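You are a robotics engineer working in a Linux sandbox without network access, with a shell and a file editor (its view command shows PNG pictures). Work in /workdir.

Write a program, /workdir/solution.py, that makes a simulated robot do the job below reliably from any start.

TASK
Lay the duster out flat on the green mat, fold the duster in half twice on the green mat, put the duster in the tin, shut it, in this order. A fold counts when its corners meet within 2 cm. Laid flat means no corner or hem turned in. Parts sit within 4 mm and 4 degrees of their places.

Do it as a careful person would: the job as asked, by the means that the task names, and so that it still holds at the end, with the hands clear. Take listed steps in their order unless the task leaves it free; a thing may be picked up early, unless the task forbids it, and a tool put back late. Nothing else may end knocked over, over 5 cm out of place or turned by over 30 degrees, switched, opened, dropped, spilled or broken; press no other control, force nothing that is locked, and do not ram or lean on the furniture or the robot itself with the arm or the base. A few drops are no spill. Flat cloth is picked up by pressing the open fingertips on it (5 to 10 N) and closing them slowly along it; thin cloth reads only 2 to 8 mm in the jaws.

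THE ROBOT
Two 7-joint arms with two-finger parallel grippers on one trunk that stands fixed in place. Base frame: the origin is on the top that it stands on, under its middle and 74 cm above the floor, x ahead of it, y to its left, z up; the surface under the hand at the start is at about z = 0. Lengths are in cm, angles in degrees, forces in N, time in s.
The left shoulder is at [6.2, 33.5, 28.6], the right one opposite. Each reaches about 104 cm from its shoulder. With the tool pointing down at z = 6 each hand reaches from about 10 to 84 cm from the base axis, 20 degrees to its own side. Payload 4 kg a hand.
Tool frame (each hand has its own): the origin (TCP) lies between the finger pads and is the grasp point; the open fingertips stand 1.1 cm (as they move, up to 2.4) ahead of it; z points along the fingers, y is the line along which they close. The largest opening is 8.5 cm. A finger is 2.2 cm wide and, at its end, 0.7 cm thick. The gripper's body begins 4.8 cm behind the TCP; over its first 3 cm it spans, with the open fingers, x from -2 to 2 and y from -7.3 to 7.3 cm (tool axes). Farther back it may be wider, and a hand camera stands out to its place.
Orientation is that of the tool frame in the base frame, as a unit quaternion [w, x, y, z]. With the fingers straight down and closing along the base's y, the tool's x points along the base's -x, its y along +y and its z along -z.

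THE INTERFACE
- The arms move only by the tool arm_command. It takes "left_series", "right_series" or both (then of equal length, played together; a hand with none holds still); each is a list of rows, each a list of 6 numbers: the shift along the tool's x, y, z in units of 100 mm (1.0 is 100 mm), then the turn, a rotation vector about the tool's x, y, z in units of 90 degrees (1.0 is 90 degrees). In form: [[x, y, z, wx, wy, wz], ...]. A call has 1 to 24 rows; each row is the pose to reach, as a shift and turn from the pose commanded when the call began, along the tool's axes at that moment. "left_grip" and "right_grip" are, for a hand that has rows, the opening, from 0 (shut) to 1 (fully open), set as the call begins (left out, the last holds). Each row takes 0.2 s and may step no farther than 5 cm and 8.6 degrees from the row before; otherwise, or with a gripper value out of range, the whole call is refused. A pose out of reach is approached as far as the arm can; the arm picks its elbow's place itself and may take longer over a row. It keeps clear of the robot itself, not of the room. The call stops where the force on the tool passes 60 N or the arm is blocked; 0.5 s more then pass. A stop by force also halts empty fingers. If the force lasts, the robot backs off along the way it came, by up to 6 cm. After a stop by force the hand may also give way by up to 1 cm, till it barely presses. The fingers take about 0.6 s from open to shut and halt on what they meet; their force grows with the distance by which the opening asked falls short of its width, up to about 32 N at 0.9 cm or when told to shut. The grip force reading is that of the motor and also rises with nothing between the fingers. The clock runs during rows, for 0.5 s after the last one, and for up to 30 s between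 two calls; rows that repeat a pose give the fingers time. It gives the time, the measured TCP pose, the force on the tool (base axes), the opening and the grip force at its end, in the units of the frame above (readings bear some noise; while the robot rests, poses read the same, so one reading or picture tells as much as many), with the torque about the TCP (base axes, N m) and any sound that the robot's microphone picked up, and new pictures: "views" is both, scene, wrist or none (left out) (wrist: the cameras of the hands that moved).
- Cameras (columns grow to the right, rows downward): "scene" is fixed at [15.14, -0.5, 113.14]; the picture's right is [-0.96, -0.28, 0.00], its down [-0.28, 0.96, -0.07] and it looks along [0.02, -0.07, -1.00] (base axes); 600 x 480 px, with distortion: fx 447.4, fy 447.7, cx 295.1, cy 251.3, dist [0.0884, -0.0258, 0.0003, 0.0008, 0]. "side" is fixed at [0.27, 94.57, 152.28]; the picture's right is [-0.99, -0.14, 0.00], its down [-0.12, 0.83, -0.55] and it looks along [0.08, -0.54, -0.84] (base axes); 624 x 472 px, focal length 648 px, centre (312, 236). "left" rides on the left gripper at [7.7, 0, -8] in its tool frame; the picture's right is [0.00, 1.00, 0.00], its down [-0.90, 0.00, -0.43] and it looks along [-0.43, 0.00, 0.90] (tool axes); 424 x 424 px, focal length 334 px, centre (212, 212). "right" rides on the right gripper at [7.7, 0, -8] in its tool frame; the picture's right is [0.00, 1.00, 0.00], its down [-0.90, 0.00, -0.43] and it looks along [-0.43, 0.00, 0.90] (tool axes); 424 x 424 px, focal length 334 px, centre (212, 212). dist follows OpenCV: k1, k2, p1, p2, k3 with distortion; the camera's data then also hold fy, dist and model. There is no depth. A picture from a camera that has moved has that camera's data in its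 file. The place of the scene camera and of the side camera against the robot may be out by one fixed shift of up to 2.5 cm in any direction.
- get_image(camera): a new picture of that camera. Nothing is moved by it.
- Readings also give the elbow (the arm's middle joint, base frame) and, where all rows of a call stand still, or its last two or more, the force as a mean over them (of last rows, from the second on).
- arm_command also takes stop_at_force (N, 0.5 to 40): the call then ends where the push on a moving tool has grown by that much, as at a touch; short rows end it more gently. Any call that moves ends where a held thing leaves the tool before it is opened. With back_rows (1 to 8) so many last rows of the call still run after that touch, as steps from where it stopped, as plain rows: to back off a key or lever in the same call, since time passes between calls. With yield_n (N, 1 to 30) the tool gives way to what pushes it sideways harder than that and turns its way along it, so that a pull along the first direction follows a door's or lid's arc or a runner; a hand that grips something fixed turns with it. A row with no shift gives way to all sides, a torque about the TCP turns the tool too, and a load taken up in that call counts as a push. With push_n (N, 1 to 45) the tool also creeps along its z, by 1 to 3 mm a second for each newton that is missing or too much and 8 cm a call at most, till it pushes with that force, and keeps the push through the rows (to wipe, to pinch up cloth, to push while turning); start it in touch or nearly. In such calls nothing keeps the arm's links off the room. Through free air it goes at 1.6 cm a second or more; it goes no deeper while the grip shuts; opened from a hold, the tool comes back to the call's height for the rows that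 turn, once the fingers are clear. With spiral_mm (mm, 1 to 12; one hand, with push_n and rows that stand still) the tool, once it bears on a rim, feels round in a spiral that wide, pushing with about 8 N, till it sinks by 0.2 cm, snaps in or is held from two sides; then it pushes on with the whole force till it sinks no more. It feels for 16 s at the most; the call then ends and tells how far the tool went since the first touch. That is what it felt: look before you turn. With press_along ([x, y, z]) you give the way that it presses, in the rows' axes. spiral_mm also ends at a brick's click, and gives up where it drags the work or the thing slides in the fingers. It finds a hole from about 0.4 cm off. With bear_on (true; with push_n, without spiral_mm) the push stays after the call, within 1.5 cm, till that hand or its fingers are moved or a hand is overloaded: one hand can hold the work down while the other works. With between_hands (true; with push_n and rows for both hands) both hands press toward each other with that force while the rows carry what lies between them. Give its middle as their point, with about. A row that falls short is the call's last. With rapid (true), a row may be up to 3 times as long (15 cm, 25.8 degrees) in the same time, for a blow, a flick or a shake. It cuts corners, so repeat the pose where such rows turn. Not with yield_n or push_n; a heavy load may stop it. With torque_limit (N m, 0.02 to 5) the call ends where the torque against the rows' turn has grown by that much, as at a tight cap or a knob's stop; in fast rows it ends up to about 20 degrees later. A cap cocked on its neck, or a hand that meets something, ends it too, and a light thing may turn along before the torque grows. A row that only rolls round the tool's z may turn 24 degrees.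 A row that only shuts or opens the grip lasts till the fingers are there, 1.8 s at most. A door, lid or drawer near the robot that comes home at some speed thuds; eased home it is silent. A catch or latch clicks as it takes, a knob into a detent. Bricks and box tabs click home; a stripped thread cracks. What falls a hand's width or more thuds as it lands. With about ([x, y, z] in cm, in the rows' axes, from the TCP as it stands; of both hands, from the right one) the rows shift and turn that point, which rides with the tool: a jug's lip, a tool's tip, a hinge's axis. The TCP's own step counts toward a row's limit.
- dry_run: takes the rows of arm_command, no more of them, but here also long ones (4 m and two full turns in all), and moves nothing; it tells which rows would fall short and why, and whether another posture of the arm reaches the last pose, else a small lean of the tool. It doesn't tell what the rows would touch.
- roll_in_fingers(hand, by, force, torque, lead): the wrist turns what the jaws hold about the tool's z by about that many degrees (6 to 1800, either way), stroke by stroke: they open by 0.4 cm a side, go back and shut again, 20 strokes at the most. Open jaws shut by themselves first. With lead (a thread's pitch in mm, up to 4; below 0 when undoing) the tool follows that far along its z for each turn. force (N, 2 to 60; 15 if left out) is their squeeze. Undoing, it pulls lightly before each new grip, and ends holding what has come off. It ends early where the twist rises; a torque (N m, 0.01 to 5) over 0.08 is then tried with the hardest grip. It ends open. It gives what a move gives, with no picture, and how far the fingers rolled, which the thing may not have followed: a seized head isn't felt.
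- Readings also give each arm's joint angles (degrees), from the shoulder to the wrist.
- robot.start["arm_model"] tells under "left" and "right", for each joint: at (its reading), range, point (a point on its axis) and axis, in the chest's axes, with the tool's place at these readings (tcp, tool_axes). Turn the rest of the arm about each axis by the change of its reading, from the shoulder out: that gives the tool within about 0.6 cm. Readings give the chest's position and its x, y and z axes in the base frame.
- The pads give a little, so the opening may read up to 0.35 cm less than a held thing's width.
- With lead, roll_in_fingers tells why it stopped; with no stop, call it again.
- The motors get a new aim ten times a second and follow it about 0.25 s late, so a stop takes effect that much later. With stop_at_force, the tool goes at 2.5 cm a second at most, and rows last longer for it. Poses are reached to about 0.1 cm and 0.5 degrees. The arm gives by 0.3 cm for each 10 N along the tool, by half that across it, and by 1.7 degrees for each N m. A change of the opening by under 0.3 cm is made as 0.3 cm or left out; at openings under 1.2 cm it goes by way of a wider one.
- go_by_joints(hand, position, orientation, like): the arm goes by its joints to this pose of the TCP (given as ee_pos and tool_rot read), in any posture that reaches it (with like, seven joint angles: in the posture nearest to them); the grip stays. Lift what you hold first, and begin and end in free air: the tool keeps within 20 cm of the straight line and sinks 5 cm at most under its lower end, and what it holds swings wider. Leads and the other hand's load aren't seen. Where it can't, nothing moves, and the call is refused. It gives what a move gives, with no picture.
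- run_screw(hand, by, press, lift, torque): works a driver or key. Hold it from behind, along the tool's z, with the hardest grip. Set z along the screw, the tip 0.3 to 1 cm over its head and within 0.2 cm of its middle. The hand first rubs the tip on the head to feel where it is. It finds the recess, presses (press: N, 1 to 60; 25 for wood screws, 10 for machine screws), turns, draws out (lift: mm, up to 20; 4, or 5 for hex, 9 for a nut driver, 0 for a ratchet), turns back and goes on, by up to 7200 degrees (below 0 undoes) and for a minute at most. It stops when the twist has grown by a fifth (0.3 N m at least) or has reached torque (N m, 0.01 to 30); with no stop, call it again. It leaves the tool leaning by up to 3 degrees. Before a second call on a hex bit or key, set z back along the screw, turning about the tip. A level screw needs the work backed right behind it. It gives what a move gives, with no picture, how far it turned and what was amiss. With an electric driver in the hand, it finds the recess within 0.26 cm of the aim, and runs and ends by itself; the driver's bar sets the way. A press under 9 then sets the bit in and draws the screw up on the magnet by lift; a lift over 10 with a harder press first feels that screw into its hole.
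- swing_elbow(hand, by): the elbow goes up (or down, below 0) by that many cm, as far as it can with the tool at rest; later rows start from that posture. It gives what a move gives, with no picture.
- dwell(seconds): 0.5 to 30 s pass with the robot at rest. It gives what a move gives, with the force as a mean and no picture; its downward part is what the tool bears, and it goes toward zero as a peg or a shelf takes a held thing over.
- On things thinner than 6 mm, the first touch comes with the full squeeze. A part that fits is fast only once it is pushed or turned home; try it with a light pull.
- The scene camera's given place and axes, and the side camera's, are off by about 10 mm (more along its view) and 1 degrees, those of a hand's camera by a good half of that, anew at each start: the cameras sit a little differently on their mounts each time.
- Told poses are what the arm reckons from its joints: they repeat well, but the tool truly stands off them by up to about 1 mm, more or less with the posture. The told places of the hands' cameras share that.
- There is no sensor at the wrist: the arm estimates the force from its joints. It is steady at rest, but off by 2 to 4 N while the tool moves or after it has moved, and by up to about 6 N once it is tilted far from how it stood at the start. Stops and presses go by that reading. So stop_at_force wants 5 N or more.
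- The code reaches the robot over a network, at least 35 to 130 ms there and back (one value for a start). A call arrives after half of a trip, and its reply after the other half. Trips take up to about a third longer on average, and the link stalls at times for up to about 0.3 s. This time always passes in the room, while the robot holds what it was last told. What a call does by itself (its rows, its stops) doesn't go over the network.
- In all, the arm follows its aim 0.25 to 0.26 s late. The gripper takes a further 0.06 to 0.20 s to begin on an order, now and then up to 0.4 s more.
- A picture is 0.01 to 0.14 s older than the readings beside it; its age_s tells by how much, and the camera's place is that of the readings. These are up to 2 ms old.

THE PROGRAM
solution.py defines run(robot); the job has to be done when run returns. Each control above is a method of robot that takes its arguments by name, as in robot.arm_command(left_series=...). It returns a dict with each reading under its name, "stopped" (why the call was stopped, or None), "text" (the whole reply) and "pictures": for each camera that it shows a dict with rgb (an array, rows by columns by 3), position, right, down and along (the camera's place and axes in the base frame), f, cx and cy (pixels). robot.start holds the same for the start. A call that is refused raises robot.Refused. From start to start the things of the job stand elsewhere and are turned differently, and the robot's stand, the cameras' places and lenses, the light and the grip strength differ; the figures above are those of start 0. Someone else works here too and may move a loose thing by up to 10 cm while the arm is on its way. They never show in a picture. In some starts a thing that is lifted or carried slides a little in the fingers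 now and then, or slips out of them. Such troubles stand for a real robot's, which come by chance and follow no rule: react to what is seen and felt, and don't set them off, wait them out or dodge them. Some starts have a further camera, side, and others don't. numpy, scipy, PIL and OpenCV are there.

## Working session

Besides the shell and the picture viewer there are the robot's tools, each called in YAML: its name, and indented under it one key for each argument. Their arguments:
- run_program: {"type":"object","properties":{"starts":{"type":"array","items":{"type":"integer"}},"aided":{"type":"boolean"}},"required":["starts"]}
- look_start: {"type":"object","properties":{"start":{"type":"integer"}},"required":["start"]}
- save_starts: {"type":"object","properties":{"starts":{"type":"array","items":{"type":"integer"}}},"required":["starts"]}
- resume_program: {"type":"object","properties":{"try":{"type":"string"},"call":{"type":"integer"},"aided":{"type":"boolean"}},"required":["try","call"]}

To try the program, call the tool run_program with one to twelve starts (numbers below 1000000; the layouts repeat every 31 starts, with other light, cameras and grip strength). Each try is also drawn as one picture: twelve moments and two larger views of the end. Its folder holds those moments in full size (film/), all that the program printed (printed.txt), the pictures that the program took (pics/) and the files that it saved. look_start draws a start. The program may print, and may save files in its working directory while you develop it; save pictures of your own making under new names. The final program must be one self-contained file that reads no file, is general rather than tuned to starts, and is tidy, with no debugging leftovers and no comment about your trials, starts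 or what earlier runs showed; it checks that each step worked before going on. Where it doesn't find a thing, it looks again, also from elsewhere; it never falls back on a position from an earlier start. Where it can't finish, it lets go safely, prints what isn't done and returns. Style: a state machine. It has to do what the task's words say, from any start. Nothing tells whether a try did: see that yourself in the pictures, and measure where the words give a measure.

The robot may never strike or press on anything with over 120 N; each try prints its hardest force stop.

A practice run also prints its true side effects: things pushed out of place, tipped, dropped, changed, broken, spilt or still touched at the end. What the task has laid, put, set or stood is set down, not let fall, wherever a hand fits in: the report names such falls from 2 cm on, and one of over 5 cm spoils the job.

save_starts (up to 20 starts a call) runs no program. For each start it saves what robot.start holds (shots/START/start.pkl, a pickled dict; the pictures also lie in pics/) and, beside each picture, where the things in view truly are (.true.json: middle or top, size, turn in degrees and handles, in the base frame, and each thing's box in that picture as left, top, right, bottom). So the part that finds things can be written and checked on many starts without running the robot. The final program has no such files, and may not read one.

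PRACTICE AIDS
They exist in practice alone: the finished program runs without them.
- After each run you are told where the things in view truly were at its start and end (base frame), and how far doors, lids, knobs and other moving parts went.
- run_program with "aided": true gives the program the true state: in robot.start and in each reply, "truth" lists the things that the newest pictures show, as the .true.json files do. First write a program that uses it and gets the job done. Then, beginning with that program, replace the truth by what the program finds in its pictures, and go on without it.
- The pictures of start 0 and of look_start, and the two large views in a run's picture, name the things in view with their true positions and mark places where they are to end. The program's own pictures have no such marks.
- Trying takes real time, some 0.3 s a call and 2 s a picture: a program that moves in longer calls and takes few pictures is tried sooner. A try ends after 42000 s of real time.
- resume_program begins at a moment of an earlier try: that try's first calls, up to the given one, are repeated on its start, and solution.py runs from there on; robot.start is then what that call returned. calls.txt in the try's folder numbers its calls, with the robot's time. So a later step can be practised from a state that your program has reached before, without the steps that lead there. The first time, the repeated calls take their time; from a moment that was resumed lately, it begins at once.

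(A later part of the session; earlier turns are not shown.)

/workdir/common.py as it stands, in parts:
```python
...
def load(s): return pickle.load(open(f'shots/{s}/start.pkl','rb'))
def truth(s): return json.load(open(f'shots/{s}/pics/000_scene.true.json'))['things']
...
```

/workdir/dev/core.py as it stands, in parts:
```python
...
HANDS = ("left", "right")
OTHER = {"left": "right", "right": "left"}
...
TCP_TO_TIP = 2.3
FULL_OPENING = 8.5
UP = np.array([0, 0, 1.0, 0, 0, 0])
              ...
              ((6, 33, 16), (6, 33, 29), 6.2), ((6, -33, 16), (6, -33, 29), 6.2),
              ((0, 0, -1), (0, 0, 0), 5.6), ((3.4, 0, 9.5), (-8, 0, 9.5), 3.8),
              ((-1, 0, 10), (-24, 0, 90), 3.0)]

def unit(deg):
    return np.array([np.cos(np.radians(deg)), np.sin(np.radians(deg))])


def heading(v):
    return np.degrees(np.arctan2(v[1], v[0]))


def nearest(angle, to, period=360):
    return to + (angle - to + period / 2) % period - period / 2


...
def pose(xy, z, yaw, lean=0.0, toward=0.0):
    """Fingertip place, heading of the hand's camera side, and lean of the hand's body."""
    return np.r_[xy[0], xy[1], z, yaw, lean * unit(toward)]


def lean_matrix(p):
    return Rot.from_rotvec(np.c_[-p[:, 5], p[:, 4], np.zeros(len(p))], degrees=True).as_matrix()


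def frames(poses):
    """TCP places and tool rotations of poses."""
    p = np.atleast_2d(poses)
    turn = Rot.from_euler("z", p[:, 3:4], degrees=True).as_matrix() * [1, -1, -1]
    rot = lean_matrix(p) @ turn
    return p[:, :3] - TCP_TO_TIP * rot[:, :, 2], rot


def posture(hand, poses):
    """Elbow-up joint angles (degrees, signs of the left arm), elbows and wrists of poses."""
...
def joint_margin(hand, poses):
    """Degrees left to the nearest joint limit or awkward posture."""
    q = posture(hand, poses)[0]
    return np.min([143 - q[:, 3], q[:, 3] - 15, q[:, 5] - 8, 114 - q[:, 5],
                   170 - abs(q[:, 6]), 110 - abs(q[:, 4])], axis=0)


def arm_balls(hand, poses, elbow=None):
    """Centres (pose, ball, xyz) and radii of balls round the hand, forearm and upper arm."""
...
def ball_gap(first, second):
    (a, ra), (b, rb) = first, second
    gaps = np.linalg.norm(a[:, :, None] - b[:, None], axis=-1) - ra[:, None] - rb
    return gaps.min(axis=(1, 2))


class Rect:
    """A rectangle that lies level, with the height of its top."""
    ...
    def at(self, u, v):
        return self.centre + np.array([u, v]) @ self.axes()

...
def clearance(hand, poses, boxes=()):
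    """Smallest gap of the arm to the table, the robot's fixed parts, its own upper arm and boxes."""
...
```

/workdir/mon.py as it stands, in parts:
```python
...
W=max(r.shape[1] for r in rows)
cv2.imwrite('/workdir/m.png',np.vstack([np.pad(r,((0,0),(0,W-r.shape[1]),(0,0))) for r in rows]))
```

```bash
cd /workdir; df -h . | tail -1; python3 - <<'EOF'
s=open('dev/core.py').read()
s=s.replace("""((3.4, 0, 9.5), (-8, 0, 9.5), 3.8),
              ((-1, 0, 10), (-24, 0, 90), 3.0)]""","""((4, 0, 10.5), (-8, 0, 10.5), 3.9),
              ((0, 0, 12), (-16, 0, 74), 2.8)]""")
open('dev/core.py','w').write(s)
EOF
cat > dev/arms.py <<'EOF'


# ---------------------------------------------------------------- arms

class Trouble(Exception):
    """A step did not go as planned."""


class Arms:
    """Moves both hands through poses given in the base frame."""

    def __init__(self, robot):
        self.robot, self.reading = robot, robot.start
        self.boxes = []

    def tcp(self, hand):
        w, x, y, z = self.reading[hand + "_tool_rot"]
        return np.array(self.reading[hand + "_ee_pos"], float), Rot.from_quat([x, y, z, w]).as_matrix()

    def width(self, hand):
        return self.reading[hand + "_grip_width"]

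    def force(self, hand):
        return np.array(self.reading[hand + "_wrist_force"], float)

    def where(self, hand):
        """The hand's pose, with its yaw counted the way the last joint has turned."""
        place, rot = self.tcp(hand)
        p = pose(place + TCP_TO_TIP * rot[:, 2], place[2] + TCP_TO_TIP * rot[2, 2], 0,
                 np.degrees(np.arccos(np.clip(-rot[2, 2], -1, 1))), heading(-rot[:, 2]))
        p[3] = heading((lean_matrix(p[None])[0].T @ rot)[:, 0])
        return self.unwound(hand, p)

    @staticmethod
    def unwound(hand, p):
        q, p = posture(hand, p)[0][0], np.array(p, float)
        p[3] = nearest(p[3], -q[0] - q[6])
        return p

    def balls(self, hand):
        return arm_balls(hand, self.where(hand), self.reading[hand + "_elbow"])

    def trace(self, routes, step=3.5, turn=7.5):
        """Evenly spaced poses from where the hands are through their waypoints."""
        ways = {h: [self.where(h)] + [self.unwound(h, p) for p in np.atleast_2d(r)] for h, r in routes.items()}
        legs = max(map(len, ways.values()))
        ways = np.array([w + w[-1:] * (legs - len(w)) for w in ways.values()])
        rows = []
        for a, b in zip(ways.swapaxes(0, 1)[:-1], ways.swapaxes(0, 1)[1:]):
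            spin = np.linalg.norm((b - a)[:, 3:], axis=1).max()
            shift = np.linalg.norm((b - a)[:, :3], axis=1).max() + TCP_TO_TIP * np.radians(spin) / 2
            n = int(np.ceil(max(shift / step, spin / turn, 1)))
            rows += [a + (b - a) * k / n for k in range(1, n + 1)]
        return dict(zip(routes, np.array(rows).swapaxes(0, 1)))

    def series(self, hand, poses):
        place, rot = self.tcp(hand)
        places, rots = frames(poses)
        turns = Rot.from_matrix(rot.T @ rots).as_rotvec(degrees=True)
        return np.c_[(places - place) @ rot / 10, turns / 90].tolist()

    def play(self, rows, grip=None, views="none", **options):
        """Runs rows of poses, in as many calls as they need; False if a call was stopped."""
        count = len(next(iter(rows.values())))
        for part in np.array_split(np.arange(count), -(-count // 24)):
            call = {h + "_series": self.series(h, r[part]) for h, r in rows.items()}
            call.update({h + "_grip": opening / FULL_OPENING for h, opening in (grip or {}).items()})
            self.reading = self.robot.arm_command(views=views if part[-1] == count - 1 else "none", **call, **options)
            if self.reading["stopped"]:
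                return False
        return True

    def move(self, routes, step=3.5, turn=7.5, **options):
        return self.play(self.trace(routes, step, turn), **options)

    def hold(self, hands, rows, **options):
        return self.play({h: np.tile(self.where(h), (rows, 1)) for h in hands}, **options)

    def margin(self, rows):
        """Smallest gap (cm) along rows of poses; near joint limits count as small gaps."""
        balls = {h: arm_balls(h, rows[h]) if h in rows else self.balls(h) for h in HANDS}
        gaps = [ball_gap(balls["left"], balls["right"])]
        for hand, poses in rows.items():
            gaps += [clearance(hand, poses, self.boxes), 1 + joint_margin(hand, poses) / 3]
        return np.min(gaps, axis=0)

    def set_posture(self, hand, p):
        """Takes the arm to pose p with its elbow straight up."""
        place, rot = frames(p)
        angles = posture(hand, p)[0][0] * ([-1, 1, -1, 1, -1, 1, -1] if hand == "right" else np.ones(7))
        x, y, z, w = Rot.from_matrix(rot[0]).as_quat()
        self.reading = self.robot.go_by_joints(hand=hand, position=place[0].tolist(),
                                               orientation=[float(w), float(x), float(y), float(z)],
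                                               like=angles.tolist())

    def pinch(self, hand, p, opening=3.4, push=7.0, views="none"):
        """Presses the open fingertips on cloth at pose p and closes them along it."""
        p = p + UP * 1.1 * np.sin(np.radians(np.linalg.norm(p[4:])))
        self.move({hand: p + UP * 1.0}, step=2.0, grip={hand: opening}, views=views)
        rot = self.tcp(hand)[1]
        bias = self.force(hand)[2]
        self.move({hand: p - UP * 0.5}, step=0.4, stop_at_force=5)
        press = dict(push_n=float(np.clip(push + bias, 3, 14)), press_along=(-rot[2]).tolist())
        self.hold([hand], 3, **press)
        self.hold([hand], 6, grip={hand: 0}, views=views, **press)
        return self.width(hand) > 0.08
EOF
cat > dev/spy.py <<'EOF'


import pickle as _pk, time as _tm
class Spy:
    def __init__(s,r):
        s._r=r; s.start=r.start; s.Refused=r.Refused; s.n=0; s.t0=_tm.time(); s.f=open('log.txt','w'); s.truth={}; s._keep(r.start)
    def note(s,*a): print(*a,file=s.f,flush=True)
    def _keep(s,r):
        for t in r.get('truth',[]) or []: s.truth[t['name']]=t
        if r.get('pictures'):
            d=dict(r); d['pictures']={c:dict(p,rgb=cv2.imencode('.png',p['rgb'])[1]) for c,p in r['pictures'].items()}
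            _pk.dump(d,open(f'r{s.n:03d}.pkl','wb'))
            for t in r.get('truth',[]) or []:
                if t['name']=='duster': s.note('    T',t['own_corners'],'top',t['top_z'],'open',t['lies_open'],{k:v for k,v in t.items() if k not in('name','own_corners','top_z','lies_open','corners','box','centre')} or '')
    def __getattr__(s,name):
        def f(**k):
            s.n+=1
            try: r=getattr(s._r,name)(**k)
            except s.Refused as e: s.note(s.n,name,'REFUSED',e); raise
            o={a:b for a,b in k.items() if not a.endswith('series') and a not in('press_along','orientation','like') and b!='none'}
            s.note(s.n,name[:4],f"t={r.get('time')} real={_tm.time()-s.t0:.0f}",o,(r.get('stopped') or '')[:110], r['text'][:300] if name=='dry_run' else '')
            for h in HANDS:
                if (h+'_series' in k or k.get('hand')==h) and h+'_ee_pos' in r:
                    s.note('   ',h[0],r[h+'_ee_pos'],'F',r[h+'_wrist_force'],'w',r[h+'_grip_width'],r[h+'_finger_force'],'q',[round(x) for x in r[h+'_joint angles']],'e',[round(x) for x in r[h+'_elbow']])
            s._keep(r)
            return r
        return f
EOF
cat > t2.py <<'EOF'
exec(open('dev/core.py').read());exec(open('dev/arms.py').read())
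np.set_printoptions(precision=1,suppress=True,linewidth=150)
print(posture('left',pose([30,18],5,270))[0], posture('left',pose([15.6,-5.2],1,245,15,30))[0])
for g in [pose([3,0],20,270),pose([10,0],0,270),pose([12,0],0,270),pose([12,0],0,0,20,0),pose([12,-26],0,90),pose([8,-24],0,90,25,70),pose([4,-24],0,90,25,70),pose([17,31],0,0,35,0),pose([0,18],0,270,25,270)]:
    print(g,clearance('left',g),joint_margin('left',g))
def best(h,xy,z=0,n=4):
    C=np.array([pose(xy,z,y,l,y) for y in range(0,360,10) for l in (0,10,20,30,38,-10,-20,-30,-40,-50)])
    m=np.minimum(clearance(h,C),1+joint_margin(h,C)/3)
    sc=np.minimum(m,3)-np.linalg.norm(C[:,4:],axis=1)/30
    for i in np.argsort(-sc)[:n]: print('  ',h,xy,'yaw',C[i,3],'lean',round(C[i,4:]@unit(C[i,3])),'m',m[i].round(1),posture(h,C[i])[0][0])
for xy in [(13.5,-24),(6,-23.5),(3.5,-22),(16,-26)]: best('right',xy,n=2)
for xy in [(12,-4),(9,-7),(23,28.5),(30.4,8.4)]: best('left',xy,n=2)
for xy in [(3,21.2),(10.3,1.1)]: best('right',xy,n=2)
EOF
python3 t2.py
```

```text
/dev/vda        252G  1.6G   80G   2% /
[[ 32.   22.8   0.  134.8   0.   22.4  58. ]] [[ 63.3  37.3   0.  119.5 -35.1  26.7  83.7]]
[  3.   0.  20. 270.   0.   0.] [-2.7] [29.5]
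[ 10.   0.   0. 270.   0.   0.] [-4.] [9.5]
[ 12.   0.   0. 270.   0.   0.] [-2.5] [9.9]
[12.  0.  0.  0. 20.  0.] [2.4] [22.]
[ 12. -26.   0.  90.   0.   0.] [-1.5] [-4.2]
[  8.  -24.    0.   90.    8.6  23.5] [2.5] [4.7]
[  4.  -24.    0.   90.    8.6  23.5] [1.8] [2.4]
[17. 31.  0.  0. 35.  0.] [3.] [8.7]
[  0.  18.   0. 270.  -0. -25.] [-2.3] [7.8]
   right (13.5, -24) yaw 50.0 lean 30 m 2.8 [-50.1  41.1   0.  137.6   0.1  31.3   0. ]
   right (13.5, -24) yaw 60.0 lean 30 m 2.7 [-56.   41.1   0.  137.8  -3.9  31.1  -0.1]
   right (6, -23.5) yaw 50.0 lean 38 m 2.8 [-62.4  46.3   0.  137.3  13.5  34.4  -1.4]
   right (6, -23.5) yaw 60.0 lean 38 m 2.8 [-69.4  46.2   0.  136.1   9.9  35.7  -0.7]
   right (3.5, -22) yaw 50.0 lean 38 m 2.8 [-68.2  46.3   0.  136.8  19.5  35.1  -1.6]
   right (3.5, -22) yaw 160.0 lean 38 m 2.8 [-140.4   46.3    0.   137.7  -21.5   34.2    2.4]
   right (16, -26) yaw 40.0 lean 30 m 3.1 [-37.9  41.1   0.  136.8  -2.   32.1  -0.1]
   right (16, -26) yaw 30.0 lean 30 m 3.1 [-32.1  41.1   0.  136.8   2.   32.1   0.1]
   left (12, -4) yaw 0.0 lean 20 m 3.3 [ 64.8  41.7   0.  114.2 -30.9  37.1 -37.9]
   left (12, -4) yaw 320.0 lean 20 m 3.3 [ 71.6  45.6   0.  102.5 -13.6  49.9 -21.2]
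   left (9, -7) yaw 300.0 lean 20 m 3.0 [ 80.1  48.7   0.   94.2  -8.1  56.3 -14.4]
   left (9, -7) yaw 310.0 lean 20 m 3.0 [ 78.   48.    0.   96.  -11.4  54.4 -19.9]
   left (23, 28.5) yaw 0.0 lean 20 m 3.1 [  9.   36.2   0.  136.7  -6.8  27.   -2.4]
   left (23, 28.5) yaw 350.0 lean 20 m 3.2 [ 12.9  36.3   0.  136.4  -2.2  27.3  -0.8]
   left (30.4, 8.4) yaw 0.0 lean 0 m 3.8 [ 45.2  35.1   0.  125.5   0.   19.3 -45.2]
   left (30.4, 8.4) yaw 40.0 lean 0 m 3.8 [ 45.2  35.1   0.  125.5   0.   19.3 -85.2]
   right (3, 21.2) yaw 310.0 lean 10 m 2.7 [-89.2  46.3   0.   95.8  12.8  30.9 128.6]
   right (3, 21.2) yaw 300.0 lean 20 m 3.5 [-86.5  44.    0.  107.2  42.9  16.1 106.4]
   right (10.3, 1.1) yaw 20.0 lean 30 m 3.0 [-63.4  47.2   0.  107.2  26.   51.5  22.4]
   right (10.3, 1.1) yaw 0.0 lean 30 m 3.0 [-58.4  44.6   0.  116.   38.6  43.1  24.4]
```

```bash
cd /workdir; sed -i 's/((4, 0, 10.5), (-8, 0, 10.5), 3.9)/((3.6, 0, 11), (-8, 0, 11), 3.7)/' dev/core.py
cat > dev/x0.py <<'EOF'

def best(a,h,xy,z=0,pref=None,other=None):
    C=np.array([pose(xy,z,y,l,y) for y in range(0,360,10) for l in (0,10,20,30,38,-10,-20,-30,-40,-50)])
    m=np.minimum(clearance(h,C,a.boxes),1+joint_margin(h,C)/3)
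    if other is not None: m=np.minimum(m,ball_gap(arm_balls(h,C),arm_balls(OTHER[h],other)))
    sc=np.minimum(m,2.5)-np.linalg.norm(C[:,4:],axis=1)/30
    if pref is not None: sc-=abs(nearest(C[:,3],pref)-pref)/100
    return C[np.argmax(sc)]
def go(a,routes,**k):
    rows=a.trace(routes,k.pop('step',3.5),k.pop('turn',7.5)); m=a.margin(rows)
    a.robot.note('  margin',m.min().round(1),'at',m.argmin(),'of',len(m),{h:np.round(np.atleast_2d(r)[-1]).tolist() for h,r in routes.items()})
    return a.play(rows,**k)
def setup(robot):
    robot=Spy(robot); a=Arms(robot)
    a.boxes=[Rect((115,0),0,(100,400),200),Rect((0,-111),0,(400,100),200),Rect((50,92),0,(28,100),32)]
    for n,top in (('tin',5),('tin lid',1)):
        if n in robot.truth: t=robot.truth[n]; a.boxes.append(Rect(t['centre'],t['yaw'],18.8,top))
    return robot,a
def corners(robot): return np.array(robot.truth['duster']['own_corners'])
def side(robot): robot.get_image(camera='side')
EOF
cat > dev/e1.py <<'EOF'
def run(robot):
    robot,a=setup(robot)
    c=corners(robot); cen=np.array(robot.truth['duster']['centre'])
    a.set_posture('right',pose([40,-30],28,90))
    g={}
    for h,i,j in (('right',2,3),('left',3,2)):
        d=unit(heading(c[j]-c[i])+(15 if h=='right' else -15))
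        g[h]=best(a,h,c[i,:2]+2.6*d,pref=40 if h=='right' else 0,other=g.get('right'))
        go(a,{h:[g[h]+UP*20,g[h]+UP*5]},grip={h:3.4})
        robot.note('held',a.pinch(h,g[h],views='wrist'))
    go(a,{'left':[g['left']+UP*8+[3,0,0,0,0,0],pose([22,2],32,0)],'right':[g['right']+UP*8+[4,2,0,0,0,0],pose([25,-19],32,20)]},views='both')
    T=Rect((16.5,15.2),20,25.5)
    go(a,{'left':pose(T.at(0,10.9),30,0),'right':pose(T.at(0,-10.9),30,20)},views='both')
    side(robot)
    P=lambda u,z,l=0:{'left':pose(T.at(u,10.9),z,0,l,10),'right':pose(T.at(u,-10.9),z,20,0,20)}
    go(a,P(-13,27),step=2); a.hold(HANDS,4)
    W=[P(-13,23.5),P(-8,21.5),P(0,14,10),P(8,5,20),P(10.9,1.2,20)]
    go(a,{h:[w[h] for w in W] for h in HANDS},step=2,views='both')
    a.hold(HANDS,2,grip={'left':3,'right':3})
    go(a,{h:a.where(h)+UP*15 for h in HANDS},views='both')
    side(robot)
EOF
cat > mk.sh <<'EOF'
cat dev/core.py dev/arms.py dev/spy.py dev/x0.py dev/$1.py > solution.py; python3 -m py_compile solution.py
EOF
sh mk.sh e1
```

```text
(no output)
```

run_program:
  starts: [3,7]
  aided: true

```text
start 3: the program crashed; ended at 24 s after 8 calls; force stops 0; side effects: pc cloth is still touched; picture: runs/006_start3/film.png
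truly, at the start (base frame, cm): duster middle [9.8, -16.3, 1.7], its own corners [[6.0, -12.4, 0.1], [7.4, -27.2, 0.3], [13.6, -26.5, 0.1], [16.1, -3.4, 0.2]], 40% lying open; green mat top [15.0, 17.0, 0.2], turned -90.0 degrees; tin top [40.0, -9.5, 0.4], turned 107.0 degrees; tin middle [40.0, -9.5, 2.5], turned 107.0 degrees; tin lid middle [31.8, -34.5, 1.8], turned 77.0 degrees
truly, at the end (base frame, cm): duster middle [9.9, -16.7, 1.5], its own corners [[6.0, -12.4, 0.1], [6.9, -27.7, 0.2], [12.1, -25.2, 0.1], [16.1, -3.4, 0.2]], 39% lying open; green mat top [15.0, 17.0, 0.2], turned -90.0 degrees; tin top [40.0, -9.5, 0.4], turned 107.0 degrees; tin middle [40.0, -9.5, 2.5], turned 107.0 degrees; tin lid middle [31.8, -34.5, 1.8], turned 77.0 degrees
Traceback (most recent call last):
  File "solution.py", line 304, in run
    go(a,{h:[g[h]+UP*20,g[h]+UP*5]},grip={h:3.4})
    ~~^^^^^^^^^^^^^^^^^^^^^^^^^^^^^^^^^^^^^^^^^^^
  File "solution.py", line 287, in go
    return a.play(rows,**k)
           ~~~~~~^^^^^^^^^^
  File "solution.py", line 210, in play
    self.reading = self.robot.arm_command(views=views if part[-1] == count - 1 else "none", **call, **options)
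                   ~~~~~~~~~~~~~~~~~~~~~~^^^^^^^^^^^^^^^^^^^^^^^^^^^^^^^^^^^^^^^^^^^^^^^^^^^^^^^^^^^^^^^^^^^^^
  File "solution.py", line 266, in f
    try: r=getattr(s._r,name)(**k)
           ~~~~~~~~~~~~~~~~~~^^^^^
Refused: row 1 steps farther than a row can; nothing moved

start 7: the program ran to its end; ended at 48 s after 21 calls; force stops 0; side effects: none; picture: runs/006_start7/film.png
truly, at the start (base frame, cm): duster middle [9.1, -15.8, 1.7], its own corners [[3.7, -15.0, 0.1], [9.0, -26.4, 0.1], [13.0, -25.5, 0.3], [14.0, -2.2, 0.5]], 38% lying open; green mat top [15.0, 17.0, 0.2], turned -90.0 degrees; tin top [48.3, -1.7, 0.4], turned 23.0 degrees; tin middle [48.3, -1.7, 2.5], turned 23.0 degrees; tin lid middle [38.9, -34.9, 1.8], turned 36.0 degrees
truly, at the end (base frame, cm): duster middle [7.3, 16.7, 1.5], its own corners [[0.1, 22.8, 0.3], [11.5, 2.6, 0.3], [18.2, 9.4, 0.7], [4.9, 23.8, 0.3]], 38% lying open; green mat top [15.0, 17.0, 0.2], turned -90.0 degrees; tin top [48.3, -1.7, 0.4], turned 23.0 degrees; tin middle [48.3, -1.7, 2.5], turned 23.0 degrees; tin lid middle [38.9, -34.9, 1.8], turned 36.0 degrees
```

```bash
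cd /workdir; cut -c1-190 runs/006_start3/log.txt; cut -c1-190 runs/006_start7/log.txt | sed -n 2,62p
```

```text
    T [[6.0, -12.4, 0.1], [7.4, -27.2, 0.3], [13.6, -26.5, 0.1], [16.1, -3.4, 0.2]] top 5.2 open 0.4 
1 go_b t=12.1 real=19 {'hand': 'right', 'position': [40.0, -30.0, 30.3]}  
    r [39.97, -30.02, 30.29] F [1.4, -0.7, -0.2] w 8.52 0.1 q [7, 5, 2, 102, 0, 73, 86] e [10, -33, 70]
  margin 2.9 at 13 of 14 {'right': [13.0, -24.0, 5.0, 40.0, 23.0, 19.0]}
2 arm_ t=15.5 real=25 {'right_grip': 0.39999999999999997}  
    r [14.03, -23.28, 6.91] F [1.4, -0.6, 0.8] w 3.36 0.0 q [35, 32, -12, 137, 4, 42, -12] e [25, -20, 64]
3 arm_ t=16.5 real=28 {'views': 'wrist', 'right_grip': 0.39999999999999997}  
    r [14.15, -23.18, 3.59] F [3.2, -0.6, 1.2] w 3.36 0.0 q [36, 39, -11, 138, 6, 34, -12] e [27, -18, 62]
    T [[6.0, -12.4, 0.1], [7.4, -27.2, 0.3], [13.6, -26.5, 0.1], [16.1, -3.4, 0.2]] top 5.2 open 0.4 
4 arm_ t=18.1 real=34 {'stop_at_force': 5} stopped in row 4 (right hand): the force on the tool changed by as much as was asked; the commanded pose now l 
    r [14.06, -23.17, 2.7] F [1.9, 1.2, 1.5] w 3.36 0.2 q [36, 41, -10, 138, 6, 32, -12] e [28, -17, 61]
5 arm_ t=19.2 real=42 {'push_n': 8.2}  
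    r [14.08, -23.18, 2.66] F [2.5, 1.4, 9.4] w 3.4 0.3 q [36, 41, -10, 138, 6, 32, -12] e [28, -17, 61]
6 arm_ t=22.3 real=64 {'views': 'wrist', 'right_grip': 0.0, 'push_n': 8.2}  
    r [14.09, -23.19, 2.75] F [1.7, 0.9, 10.4] w 0.2 32.7 q [36, 40, -10, 138, 6, 32, -12] e [28, -17, 61]
    T [[6.0, -12.4, 0.1], [6.9, -27.7, 0.2], [12.1, -25.2, 0.1], [16.1, -3.4, 0.2]] top 5.1 open 0.39 
held True
  margin -3.3 at 15 of 31 {'left': [15.0, -6.0, 5.0, 10.0, 0.0, 0.0]}
7 arm_ t=24.3 real=84 {'left_grip': 0.39999999999999997}  
    l [32.23, -2.83, 25.72] F [0.1, 0.2, 2.8] w 3.36 0.1 q [54, 21, 0, 90, 0, 69, 82] e [15, 21, 68]
8 arm_command REFUSED row 1 steps farther than a row can; nothing moved
1 go_b t=4.9 real=8 {'hand': 'right', 'position': [40.0, -30.0, 30.3]}  
    r [40.03, -30.0, 30.23] F [-0.3, 0.1, 1.1] w 8.5 0.1 q [5, 6, 0, 101, 0, 73, 85] e [10, -33, 70]
  margin 3.0 at 13 of 14 {'right': [12.0, -23.0, 5.0, 40.0, 23.0, 19.0]}
2 arm_ t=8.3 real=14 {'right_grip': 0.39999999999999997}  
    r [13.34, -22.17, 6.97] F [-2.0, 0.5, 1.6] w 3.39 0.1 q [35, 33, -15, 136, 4, 42, -14] e [25, -21, 64]
3 arm_ t=9.2 real=18 {'views': 'wrist', 'right_grip': 0.39999999999999997}  
    r [13.43, -22.21, 3.54] F [0.3, 0.7, 0.2] w 3.39 0.0 q [38, 39, -13, 138, 6, 34, -16] e [27, -17, 61]
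    T [[3.7, -15.0, 0.1], [9.0, -26.4, 0.1], [13.0, -25.5, 0.3], [14.0, -2.2, 0.5]] top 5.4 open 0.38 
4 arm_ t=10.7 real=28 {'stop_at_force': 5} stopped in row 4 (right hand): the force on the tool changed by as much as was asked; the commanded pose now l 
    r [13.3, -22.21, 2.7] F [-0.5, 1.9, 1.8] w 3.43 0.2 q [38, 41, -13, 138, 7, 32, -16] e [28, -17, 61]
5 arm_ t=11.8 real=36 {'push_n': 7.2}  
    r [13.31, -22.2, 2.67] F [-0.6, 2.1, 6.5] w 3.43 0.3 q [38, 41, -13, 138, 7, 32, -16] e [28, -17, 61]
6 arm_ t=18.4 real=82 {'views': 'wrist', 'right_grip': 0.0, 'push_n': 7.2}  
    r [13.3, -22.23, 2.78] F [-0.3, 2.8, 7.2] w 0.23 12.2 q [37, 41, -13, 137, 7, 33, -16] e [28, -17, 60]
    T [[3.7, -15.0, 0.1], [8.9, -26.7, 0.1], [11.6, -23.7, 0.1], [14.1, -2.2, 0.5]] top 5.4 open 0.38 
held True
  margin 0.5 at 19 of 32 {'left': [13.0, -5.0, 5.0, 20.0, 0.0, 0.0]}
7 arm_ t=22.2 real=114 {'left_grip': 0.39999999999999997}  
    l [26.29, 0.52, 25.03] F [-1.6, -1.6, 0.7] w 3.39 0.1 q [48, 14, -12, 101, 4, 65, 0] e [13, 26, 69]
8 arm_ t=26.0 real=144 {'left_grip': 0.39999999999999997}  
    l [13.21, -4.75, 7.28] F [-1.3, -1.4, 1.1] w 3.39 0.1 q [77, 31, -3, 117, 2, 32, -101] e [11, 12, 65]
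9 arm_ t=26.9 real=153 {'views': 'wrist', 'left_grip': 0.39999999999999997}  
    l [13.1, -4.58, 3.33] F [-2.2, -1.8, -0.7] w 3.39 0.1 q [78, 36, -2, 118, 2, 26, -102] e [12, 9, 63]
    T [[3.7, -15.0, 0.1], [8.9, -26.7, 0.1], [11.6, -23.7, 0.1], [14.1, -2.2, 0.5]] top 5.4 open 0.38 
10 arm_ t=28.4 real=167 {'stop_at_force': 5} stopped in row 4 (left hand): the force on the tool changed by as much as was asked; the commanded pose now li 
    l [13.23, -4.75, 2.48] F [-1.4, -0.4, 0.8] w 3.39 0.2 q [78, 37, -2, 118, 2, 24, -101] e [12, 8, 62]
11 arm_ t=29.6 real=179 {'push_n': 6.3}  
    l [13.23, -4.76, 2.45] F [-1.8, 0.6, 7.1] w 3.39 0.8 q [78, 37, -2, 118, 2, 24, -101] e [12, 8, 62]
12 arm_ t=32.3 real=205 {'views': 'wrist', 'left_grip': 0.0, 'push_n': 6.3}  
    l [13.27, -4.86, 2.54] F [-2.0, -2.7, 5.8] w 0.2 41.5 q [78, 37, -2, 118, 2, 25, -101] e [12, 8, 62]
    T [[3.7, -15.0, 0.1], [8.8, -26.7, 0.1], [11.6, -23.7, 0.1], [14.7, -3.8, 0.1]] top 5.4 open 0.35 
held True
  margin 0.9 at 2 of 11 {'left': [22.0, 2.0, 32.0, 0.0, 0.0, 0.0], 'right': [25.0, -19.0, 32.0, 20.0, 0.0, 0.0]}
13 arm_ t=35.2 real=234 {'views': 'both'}  
    l [22.07, 2.04, 34.13] F [-1.4, -5.3, -0.4] w 0.2 42.0 q [58, 5, -5, 95, 0, 80, -63] e [8, 30, 70]
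    r [24.97, -18.87, 34.38] F [0.8, 3.3, -1.6] w 0.23 13.5 q [24, -10, -10, 108, -2, 82, -13] e [-1, -36, 70]
    T [[18.6, 3.6, 10.6], [30.0, -18.4, 9.7], [24.3, -19.1, 30.9], [22.6, 3.5, 30.8]] top 33.5 open 0.18 
  margin 1.8 at 7 of 8 {'left': [13.0, 25.0, 30.0, 0.0, 0.0, 0.0], 'right': [20.0, 5.0, 30.0, 20.0, 0.0, 0.0]}
14 arm_ t=37.5 real=257 {'views': 'both'}  
    l [12.69, 25.48, 32.38] F [0.6, -4.4, 0.4] w 0.2 41.8 q [54, -30, 2, 123, 1, 88, -52] e [-6, 50, 65]
    r [20.25, 5.04, 32.21] F [-0.1, 4.5, -0.1] w 0.23 12.4 q [46, 16, -30, 87, 8, 79, -57] e [14, -25, 69]
    T [[8.4, 27.5, 9.0], [23.8, 6.6, 7.2], [19.7, 4.8, 28.6], [13.2, 27.0, 29.1]] top 31.2 open 0.15 
15 get_ t=None real=259 {'camera': 'side'}  
    T [[8.8, 27.7, 8.9], [22.0, 5.7, 7.1], [19.7, 4.9, 28.6], [13.2, 27.1, 29.1]] top 31.1 open 0.15 
  margin 0.4 at 2 of 7 {'left': [1.0, 21.0, 27.0, 0.0, 0.0, 0.0], 'right': [8.0, 1.0, 27.0, 20.0, 0.0, 0.0]}
16 arm_ t=39.5 real=274 {}  
    l [0.66, 21.02, 29.25] F [0.2, -2.8, 0.7] w 0.2 41.3 q [51, -32, -27, 126, -14, 83, -74] e [-8, 51, 64]
    r [8.04, 0.48, 29.22] F [-0.8, 2.9, 1.1] w 0.23 12.2 q [54, 7, -36, 103, 4, 71, -71] e [9, -29, 70]
17 arm_ t=40.9 real=284 {}  
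    l [0.61, 20.98, 29.23] F [-0.9, -3.1, 0.3] w 0.2 42.1 q [51, -32, -28, 126, -14, 83, -74] e [-8, 51, 64]
    r [8.05, 0.46, 29.23] F [-0.8, 3.0, 1.1] w 0.23 12.7 q [54, 7, -36, 103, 4, 71, -71] e [9, -29, 70]
  margin -3.5 at 6 of 21 {'left': [23.0, 29.0, 1.0, 0.0, 20.0, 3.0], 'right': [30.0, 9.0, 1.0, 20.0, 0.0, 0.0]}
18 arm_ t=44.7 real=316 {'views': 'both'}  
    l [3.84, 22.16, 24.44] F [0.4, -3.9, -1.5] w 0.2 41.4 q [113, -26, 6, 137, 3, 70, -109] e [14, 50, 66]
    r [12.69, 2.22, 23.85] F [-2.3, 3.9, -0.6] w 0.23 12.6 q [52, 14, -33, 106, 9, 62, -69] e [13, -26, 69]
    T [[-0.5, 23.6, 0.8], [10.2, 1.9, 0.3], [12.1, 2.0, 20.3], [4.4, 23.7, 21.2]] top 23.2 open 0.22 
19 arm_ t=46.1 real=327 {'left_grip': 0.35294117647058826, 'right_grip': 0.35294117647058826}  
    l [3.85, 22.2, 24.44] F [-0.8, -0.3, 0.2] w 3.0 0.1 q [114, -27, 6, 137, 3, 70, -109] e [14, 50, 66]
    r [12.75, 2.08, 23.72] F [-1.2, 2.8, -1.2] w 3.04 0.1 q [52, 14, -33, 107, 9, 62, -69] e [13, -25, 70]
  margin -0.6 at 0 of 5 {'left': [4.0, 22.0, 37.0, -0.0, -0.0, 0.0], 'right': [13.0, 2.0, 36.0, 20.0, -0.0, 0.0]}
20 arm_ t=47.7 real=332 {'views': 'both'}  
```

```bash
cd /workdir; cat > ld.py <<'EOF'
import pickle,cv2,glob,numpy as np
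def ld(run,n):
    d=pickle.load(open(f'/workdir/runs/{run}/r{n:03d}.pkl','rb'))
    for p in d['pictures'].values(): p['rgb']=cv2.imdecode(p['rgb'],1)
    return d
EOF
cat > v.py <<'EOF'
# v.py cols H run:n:cam ...   (cam: l r s d)
import sys;from ld import *
cols,H=int(sys.argv[1]),int(sys.argv[2]);ims=[];C=dict(l='left',r='right',s='scene',d='side')
run=None
for a in sys.argv[3:]:
    if '_' in a: run=a;continue
    n=int(a.rstrip('lrsd'))
    for c in a.lstrip('0123456789'):
        im=ld(run,n)['pictures'][C[c]]['rgb'][:,:,::-1]
        im=cv2.resize(im,(int(im.shape[1]*H/im.shape[0]),H),interpolation=cv2.INTER_AREA if H<im.shape[0] else cv2.INTER_CUBIC)
        cv2.putText(im,f'{run[:3]}.{run[9:]} {n}{c}',(3,14),0,.5,(0,0,255),1);ims.append(im)
rows=[np.hstack(ims[i:i+cols]) for i in range(0,len(ims),cols)]
W=max(r.shape[1] for r in rows)
cv2.imwrite('/workdir/m.png',np.vstack([np.pad(r,((0,0),(0,W-r.shape[1]),(0,0))) for r in rows]))
EOF
python3 -c "
from ld import *
d=ld('006_start7',18);print([ (k,v) for k,v in d.items() if k not in ('pictures','truth','text') and not k.startswith(('left_','right_','chest'))]);print([l for l in d['text'].split('\n') if not l.startswith(('left_','right_','chest'))])"
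python3 v.py 4 330 006_start7 3r 6r 9l 12l 14lr 15d 18s
```

```text
[('stopped', None), ('time', 44.7), ('left hand out of reach, approached as far as the arm can', "row 5 (row 5: the arm would meet the robot's body; short by 1.7 cm and 0.0 degrees)"), ("left joints allow a turn about the tool's z of", [10.0, 0.0]), ("right joints allow a turn about the tool's z of", [110.0, -310.0])]
['time: 44.7', "left hand out of reach, approached as far as the arm can: row 5 (row 5: the arm would meet the robot's body; short by 1.7 cm and 0.0 degrees)", "left joints allow a turn about the tool's z of: [10.0, 0.0]", "right joints allow a turn about the tool's z of: [110.0, -310.0]"]
```

View /workdir/m.png

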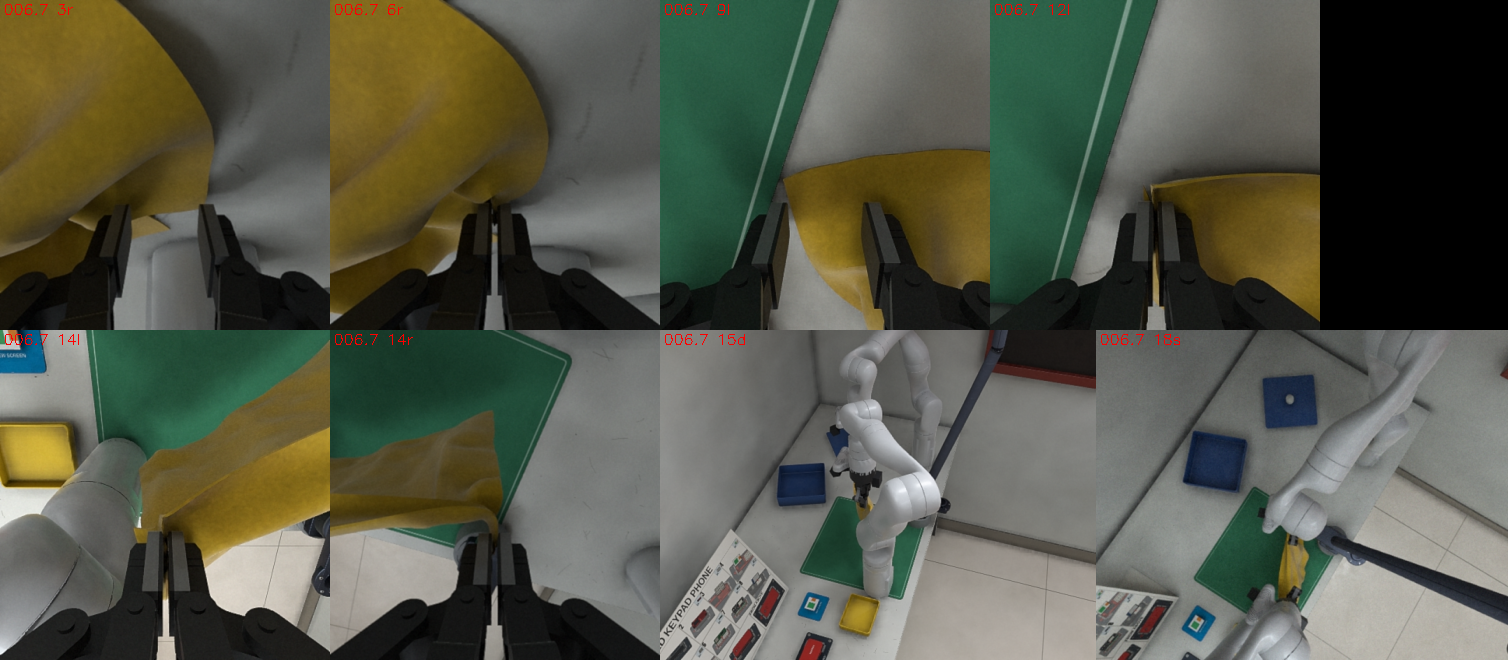

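```bash
cd /workdir; cat >> dev/core.py <<'EOF'


def room_for(hand, poses, boxes, other):
    """Gap (cm) of poses to everything, the other arm's balls included; joint limits count as gaps."""
    return np.min([clearance(hand, poses, boxes), 1 + joint_margin(hand, poses) / 3,
                   ball_gap(arm_balls(hand, poses), other)], axis=0)


SWERVES = np.array([(0, 0, 0, yaw, x, y) for yaw in (0, -25, 25, -50, 50) for x in range(-40, 41, 8)
                    for y in range(-40, 41, 8) if np.hypot(x, y) <= 42], float)
SWERVE_SCALE = np.array([1, 1, 1, 45, 22, 22])


def swerve(hand, poses, boxes, other, fixed_end):
    """Leans and turns the hand along a fingertip path as little as keeps the arm clear."""
    steps = SWERVES / SWERVE_SCALE
    own = (steps**2).sum(1)
    change = 6 * ((steps[:, None] - steps)**2).sum(-1)
    cost, came_from = np.where(own == 0, 0, np.inf), []
    for i in range(1, len(poses)):
        room = room_for(hand, poses[i] + SWERVES, boxes, (other[0][[min(i, len(other[0]) - 1)]], other[1]))
        total = cost[:, None] + change
        came_from.append(total.argmin(0))
        cost = total.min(0) + own + 3 * np.maximum(SAFE_GAP - room, 0)**2
    chosen = [own.argmin() if fixed_end else cost.argmin()]
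    for back in came_from[::-1]:
        chosen.append(back[chosen[-1]])
    return poses + SWERVES[chosen[::-1]]
EOF
sed -i 's/^FULL_OPENING = 8.5/FULL_OPENING = 8.5\nSAFE_GAP = 2.5/' dev/core.py
cat > t2.py <<'EOF'
exec(open('dev/core.py').read());exec(open('dev/arms.py').read())
import time
np.set_printoptions(precision=0,suppress=True,linewidth=150)
def solve(P):
    Q=dict(P)
    for h in ('left','right'):
        o=arm_balls(OTHER[h],Q[OTHER[h]])
        P0=np.vstack([P[h][:1]]*4+[P[h]]); o=(np.vstack([o[0][:1]]*4+[o[0]]),o[1])
        Q[h]=swerve(h,P0,[],o,False)[4:]
    return Q,{h:room_for(h,Q[h],[],arm_balls(OTHER[h],Q[OTHER[h]])).min().round(1) for h in HANDS}
for th,c in ((10,(17.5,14)),(20,(16.7,15)),(35,(15.5,16))):
  for d in (0,90,180,270):
    T=Rect(c,th+d,25)
    sl=1 if T.at(0,1)@[0.5,1]>T.at(0,-1)@[0.5,1] else -1
    W=[(-13,23),(-9,20.5),(-5,17),(-1,13),(3,9),(7,5),(10.7,1.2)]
    P={h:np.array([pose(T.at(u,s*10.6),z,-20 if h=='left' else 40) for u,z in W]) for h,s in(('left',sl),('right',-sl))}
    t=time.time();Q,m=solve(P)
    print(th,d,m,'L',Q['left'][[0,3,6],3:].ravel(),'R',Q['right'][[0,3,6],3:].ravel(),round(time.time()-t,2))
EOF
python3 t2.py | sed 's/np.float64//g'
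```

```text
10 0 {'left': (1.5), 'right': (3.4)} L [-45.  -8. -16. -20.  16.  -8. -20.  16.  -8.] R [40.  0.  0. 40.  0. -8. 40.  0. -8.] 0.3
10 90 {'left': (2.3), 'right': (1.9)} L [-20.   0.   0. -20.   0.   0. -20.   8.  -8.] R [ 40.   0.   0.  40.   0.   0.  40.   8. -16.] 0.29
10 180 {'left': (2.2), 'right': (2.2)} L [-20.   0.   0. -20.  16.  -8.   5.  32. -24.] R [40.  0.  0. 40.  8.  0. 40. 32. -8.] 0.28
10 270 {'left': (1.9), 'right': (1.0)} L [-20.  -8.   0. -20.  -8.   0. -20.  -8.   0.] R [ 65.   0. -24.  40.   0.   0.  40.   8.  32.] 0.29
20 0 {'left': (1.6), 'right': (2.6)} L [-45.   8.  -8. -45.  24.  -8. -45.  24.  -8.] R [40.  0.  0. 40.  0.  0. 40.  0.  0.] 0.29
20 90 {'left': (2.3), 'right': (2.2)} L [-20.   0.   0. -20.   0.   0. -20.  16.  -8.] R [ 40.   0.   0.  40.   0.   0.  40.   0. -16.] 0.28
20 180 {'left': (1.6), 'right': (2.3)} L [-20.   0.  -8. -20. -16. -32. -20. -32. -16.] R [40.  0.  0. 40.  0.  0. 40. 24.  0.] 0.29
20 270 {'left': (1.5), 'right': (1.3)} L [-20.  -8.  -8. -20.  -8.  -8. -20.  -8.  -8.] R [ 40.  -8. -16.  40.   0.   0.  40.   8.  24.] 0.28
35 0 {'left': (1.6), 'right': (2.3)} L [-20.  16.   0. -45.  32.  -8. -45.  32.  -8.] R [40.  0.  0. 40.  0. -8. 40.  0. -8.] 0.29
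35 90 {'left': (2.4), 'right': (2.8)} L [-20.   0.   0. -20.   0.   0. -20.  24. -16.] R [40.  0.  0. 40.  0.  0. 40.  0. -8.] 0.29
35 180 {'left': (1.4), 'right': (2.1)} L [-20.   0. -16. -45. -16. -32. -45. -24. -16.] R [40.  0.  0. 40.  8.  0. 40.  8.  0.] 0.29
35 270 {'left': (2.6), 'right': (2.5)} L [-20.   8. -16. -20.   8.  -8. -20.   8.  -8.] R [40.  0. -8. 40.  0.  0. 40.  8.  0.] 0.29
```

```bash
cd /workdir; python3 - <<'EOF'
s=open('dev/arms.py').read()
s=s.replace('''            if self.reading["stopped"]:
                return False''','''            if self.reading["stopped"] or "out of reach" in self.reading["text"]:
                return False''')
s=s.replace('''    def set_posture(''','''    def steer(self, routes, fixed_end=True):
        """Waypoints along the routes, with the hands leaned and turned where they lack room."""
        rows = {h: np.vstack([self.where(h), r]) for h, r in self.trace(routes, 4.0, 25).items()}
        for hand in rows:
            other = arm_balls(OTHER[hand], rows[OTHER[hand]]) if OTHER[hand] in rows else self.balls(OTHER[hand])
            if room_for(hand, rows[hand], self.boxes, other).min() < SAFE_GAP - 0.5:
                rows[hand] = swerve(hand, rows[hand], self.boxes, other, fixed_end)
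        return {h: r[1:] for h, r in rows.items()}

    def set_posture(''')
open('dev/arms.py','w').write(s)
s=open('dev/x0.py').read()
s=s.replace("def go(a,routes,**k):\n","def go(a,routes,fixed=True,**k):\n    routes=a.steer(routes,fixed)\n")
open('dev/x0.py','w').write(s)
s=open('dev/spy.py').read()
s=s.replace("r['text'][:300] if name=='dry_run' else '')","r['text'][:300] if name=='dry_run' else [l for l in r['text'].split('\\n') if 'reach' in l] or '')")
open('dev/spy.py','w').write(s)
EOF
cat > dev/e2.py <<'EOF'
def run(robot):
    robot,a=setup(robot)
    FLIP=True
    T=Rect((16.2,15.6),25,25)
    sg=1 if FLIP else -1
    yl,yr=a.where('left')[3],a.where('right')[3]
    turn=25-heading(a.where('left')[:2]-a.where('right')[:2])
    P=lambda v,z:{'left':pose(T.at(10.3,sg*v),z,yl+turn),'right':pose(T.at(-10.3,sg*v),z,yr+turn)}
    W=lambda L:{h:[P(*w)[h] for w in L] for h in HANDS}
    go(a,W([(-6,30),(-12,27)]),False,step=2.5); a.hold(HANDS,3,views='wrist')
    go(a,W([(-12,23),(-7,20.5),(0,13.5),(8,5),(10.5,1.2)]),False,step=2,views='both')
    a.hold(HANDS,2,grip={'left':3,'right':3},views='wrist')
    go(a,{h:a.where(h)+UP*12+[2,-3,0,0,0,0] for h in HANDS},False)
    go(a,{'left':pose([45,20],30,0),'right':pose([22,8],34,45)},views='both')
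    side(robot)
EOF
sh mk.sh e2; cat runs/006_start7/calls.txt | sed -n 12,15p
```

```text
12 32.3 s arm_command
13 35.2 s arm_command
14 37.5 s arm_command
15 37.5 s get_image
```

resume_program:
  try: "006_start7"
  call: 13
  aided: true

```text
start 7: the program ran to its end; ended at 54 s after 7 calls; force stops 0; side effects: none; picture: runs/007_start7/film.png
truly, at the start (base frame, cm): duster middle [9.1, -15.8, 1.7], its own corners [[3.7, -15.0, 0.1], [9.0, -26.4, 0.1], [13.0, -25.5, 0.3], [14.0, -2.2, 0.5]], 38% lying open; green mat top [15.0, 17.0, 0.2], turned -90.0 degrees; tin top [48.3, -1.7, 0.4], turned 23.0 degrees; tin middle [48.3, -1.7, 2.5], turned 23.0 degrees; tin lid middle [38.9, -34.9, 1.8], turned 36.0 degrees
truly, at the end (base frame, cm): duster middle [16.8, 17.7, 0.8], its own corners [[30.8, 14.6, 0.3], [13.3, 0.3, 1.6], [1.6, 21.2, 0.3], [23.2, 30.4, 0.5]], 73% lying open; green mat top [15.0, 17.0, 0.2], turned -90.0 degrees; tin top [48.3, -1.7, 0.4], turned 23.0 degrees; tin middle [48.3, -1.7, 2.5], turned 23.0 degrees; tin lid middle [38.9, -34.9, 1.8], turned 36.0 degrees
```

```bash
cd /workdir; cut -c1-170 runs/007_start7/log.txt; python3 v.py 4 330 007_start7 3lr 4lr 6rs 7d
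```

```text
    T [[18.6, 3.6, 10.6], [30.0, -18.4, 9.7], [24.3, -19.1, 30.9], [22.6, 3.5, 30.8]] top 33.5 open 0.18 
  margin 2.7 at 7 of 20 {'left': [31.0, 9.0, 27.0, -73.0, 0.0, 0.0], 'right': [12.0, 0.0, 27.0, -53.0, 0.0, 0.0]}
1 arm_ t=39.9 real=65 {}  
    l [30.51, 9.12, 29.09] F [-2.0, -1.0, 0.0] w 0.2 42.2 q [46, 6, 2, 103, 0, 71, 29] e [10, 30, 70]
    r [12.02, 0.24, 29.11] F [0.1, 1.6, 1.6] w 0.23 12.5 q [45, 8, -39, 102, 5, 71, -138] e [10, -29, 70]
2 arm_ t=41.0 real=76 {'views': 'wrist'}  
    l [30.51, 9.16, 29.11] F [-2.0, -1.8, -0.4] w 0.2 41.4 q [45, 6, 2, 103, 0, 71, 29] e [10, 30, 70]
    r [12.02, 0.28, 29.1] F [0.1, 1.7, 1.6] w 0.23 12.7 q [45, 9, -39, 102, 6, 71, -139] e [11, -29, 70]
    T [[32.0, 13.9, 5.7], [14.7, -3.8, 3.6], [11.5, 1.0, 25.7], [32.2, 9.1, 25.8]] top 27.9 open 0.16 
  margin 2.1 at 19 of 24 {'left': [21.0, 29.0, 1.0, -73.0, 24.0, 0.0], 'right': [2.0, 21.0, 1.0, -53.0, 0.0, 0.0]}
3 arm_ t=46.6 real=132 {'views': 'both'}  
    l [22.06, 29.46, 3.37] F [-1.4, -2.0, 1.1] w 0.2 41.9 q [13, 36, 9, 137, -13, 32, 80] e [30, 28, 63]
    r [2.47, 20.78, 3.61] F [0.7, 0.5, 2.7] w 0.23 12.5 q [84, 50, -17, 86, 18, 47, -161] e [10, -1, 56]
    T [[30.8, 14.6, 0.3], [13.3, 0.3, 1.6], [1.9, 21.6, 0.3], [22.7, 29.2, 0.7]] top 3.2 open 0.7 
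4 arm_ t=48.3 real=143 {'views': 'wrist', 'left_grip': 0.35294117647058826, 'right_grip': 0.35294117647058826}  
    l [22.04, 29.46, 3.39] F [-0.8, -1.5, 2.0] w 3.0 0.1 q [13, 36, 9, 137, -13, 32, 80] e [30, 28, 63]
    r [2.47, 20.8, 3.51] F [0.0, 0.1, 2.2] w 3.04 0.1 q [84, 50, -17, 86, 18, 47, -161] e [10, -1, 56]
    T [[30.8, 14.6, 0.3], [13.3, 0.3, 1.6], [1.6, 21.2, 0.3], [23.0, 30.0, 0.3]] top 3.5 open 0.73 
  margin 2.0 at 0 of 4 {'left': [23.0, 26.0, 13.0, -73.0, 24.0, 0.0], 'right': [4.0, 18.0, 13.0, -53.0, -0.0, -0.0]}
5 arm_ t=49.7 real=150 {}  
    l [24.12, 26.51, 15.37] F [-0.9, -1.9, -1.9] w 3.0 0.2 q [20, 17, 10, 126, -8, 61, 68] e [18, 29, 69]
    r [4.48, 17.85, 15.58] F [0.5, 2.4, -0.4] w 3.04 0.0 q [79, 37, -21, 87, 15, 59, -157] e [11, -9, 62]
  margin 4.3 at 0 of 16 {'left': [45.0, 20.0, 30.0, 0.0, 0.0, 0.0], 'right': [22.0, 8.0, 34.0, 45.0, 0.0, 0.0]}
6 arm_ t=53.4 real=157 {'views': 'both'}  
    l [45.14, 20.02, 32.15] F [-1.8, -1.5, -1.1] w 3.0 0.1 q [36, 15, 24, 87, -6, 80, -12] e [15, 27, 69]
    r [22.01, 8.09, 36.36] F [0.7, 0.0, 1.2] w 3.04 0.1 q [38, 24, -48, 74, 18, 90, -39] e [20, -23, 67]
    T [[30.8, 14.6, 0.3], [13.3, 0.3, 1.6], [1.6, 21.2, 0.3], [23.2, 30.4, 0.5]] top 3.5 open 0.73 
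7 get_ t=None real=158 {'camera': 'side'}  
    T [[30.8, 14.6, 0.3], [13.3, 0.3, 1.6], [1.6, 21.2, 0.3], [23.2, 30.4, 0.5]] top 3.5 open 0.73 
```

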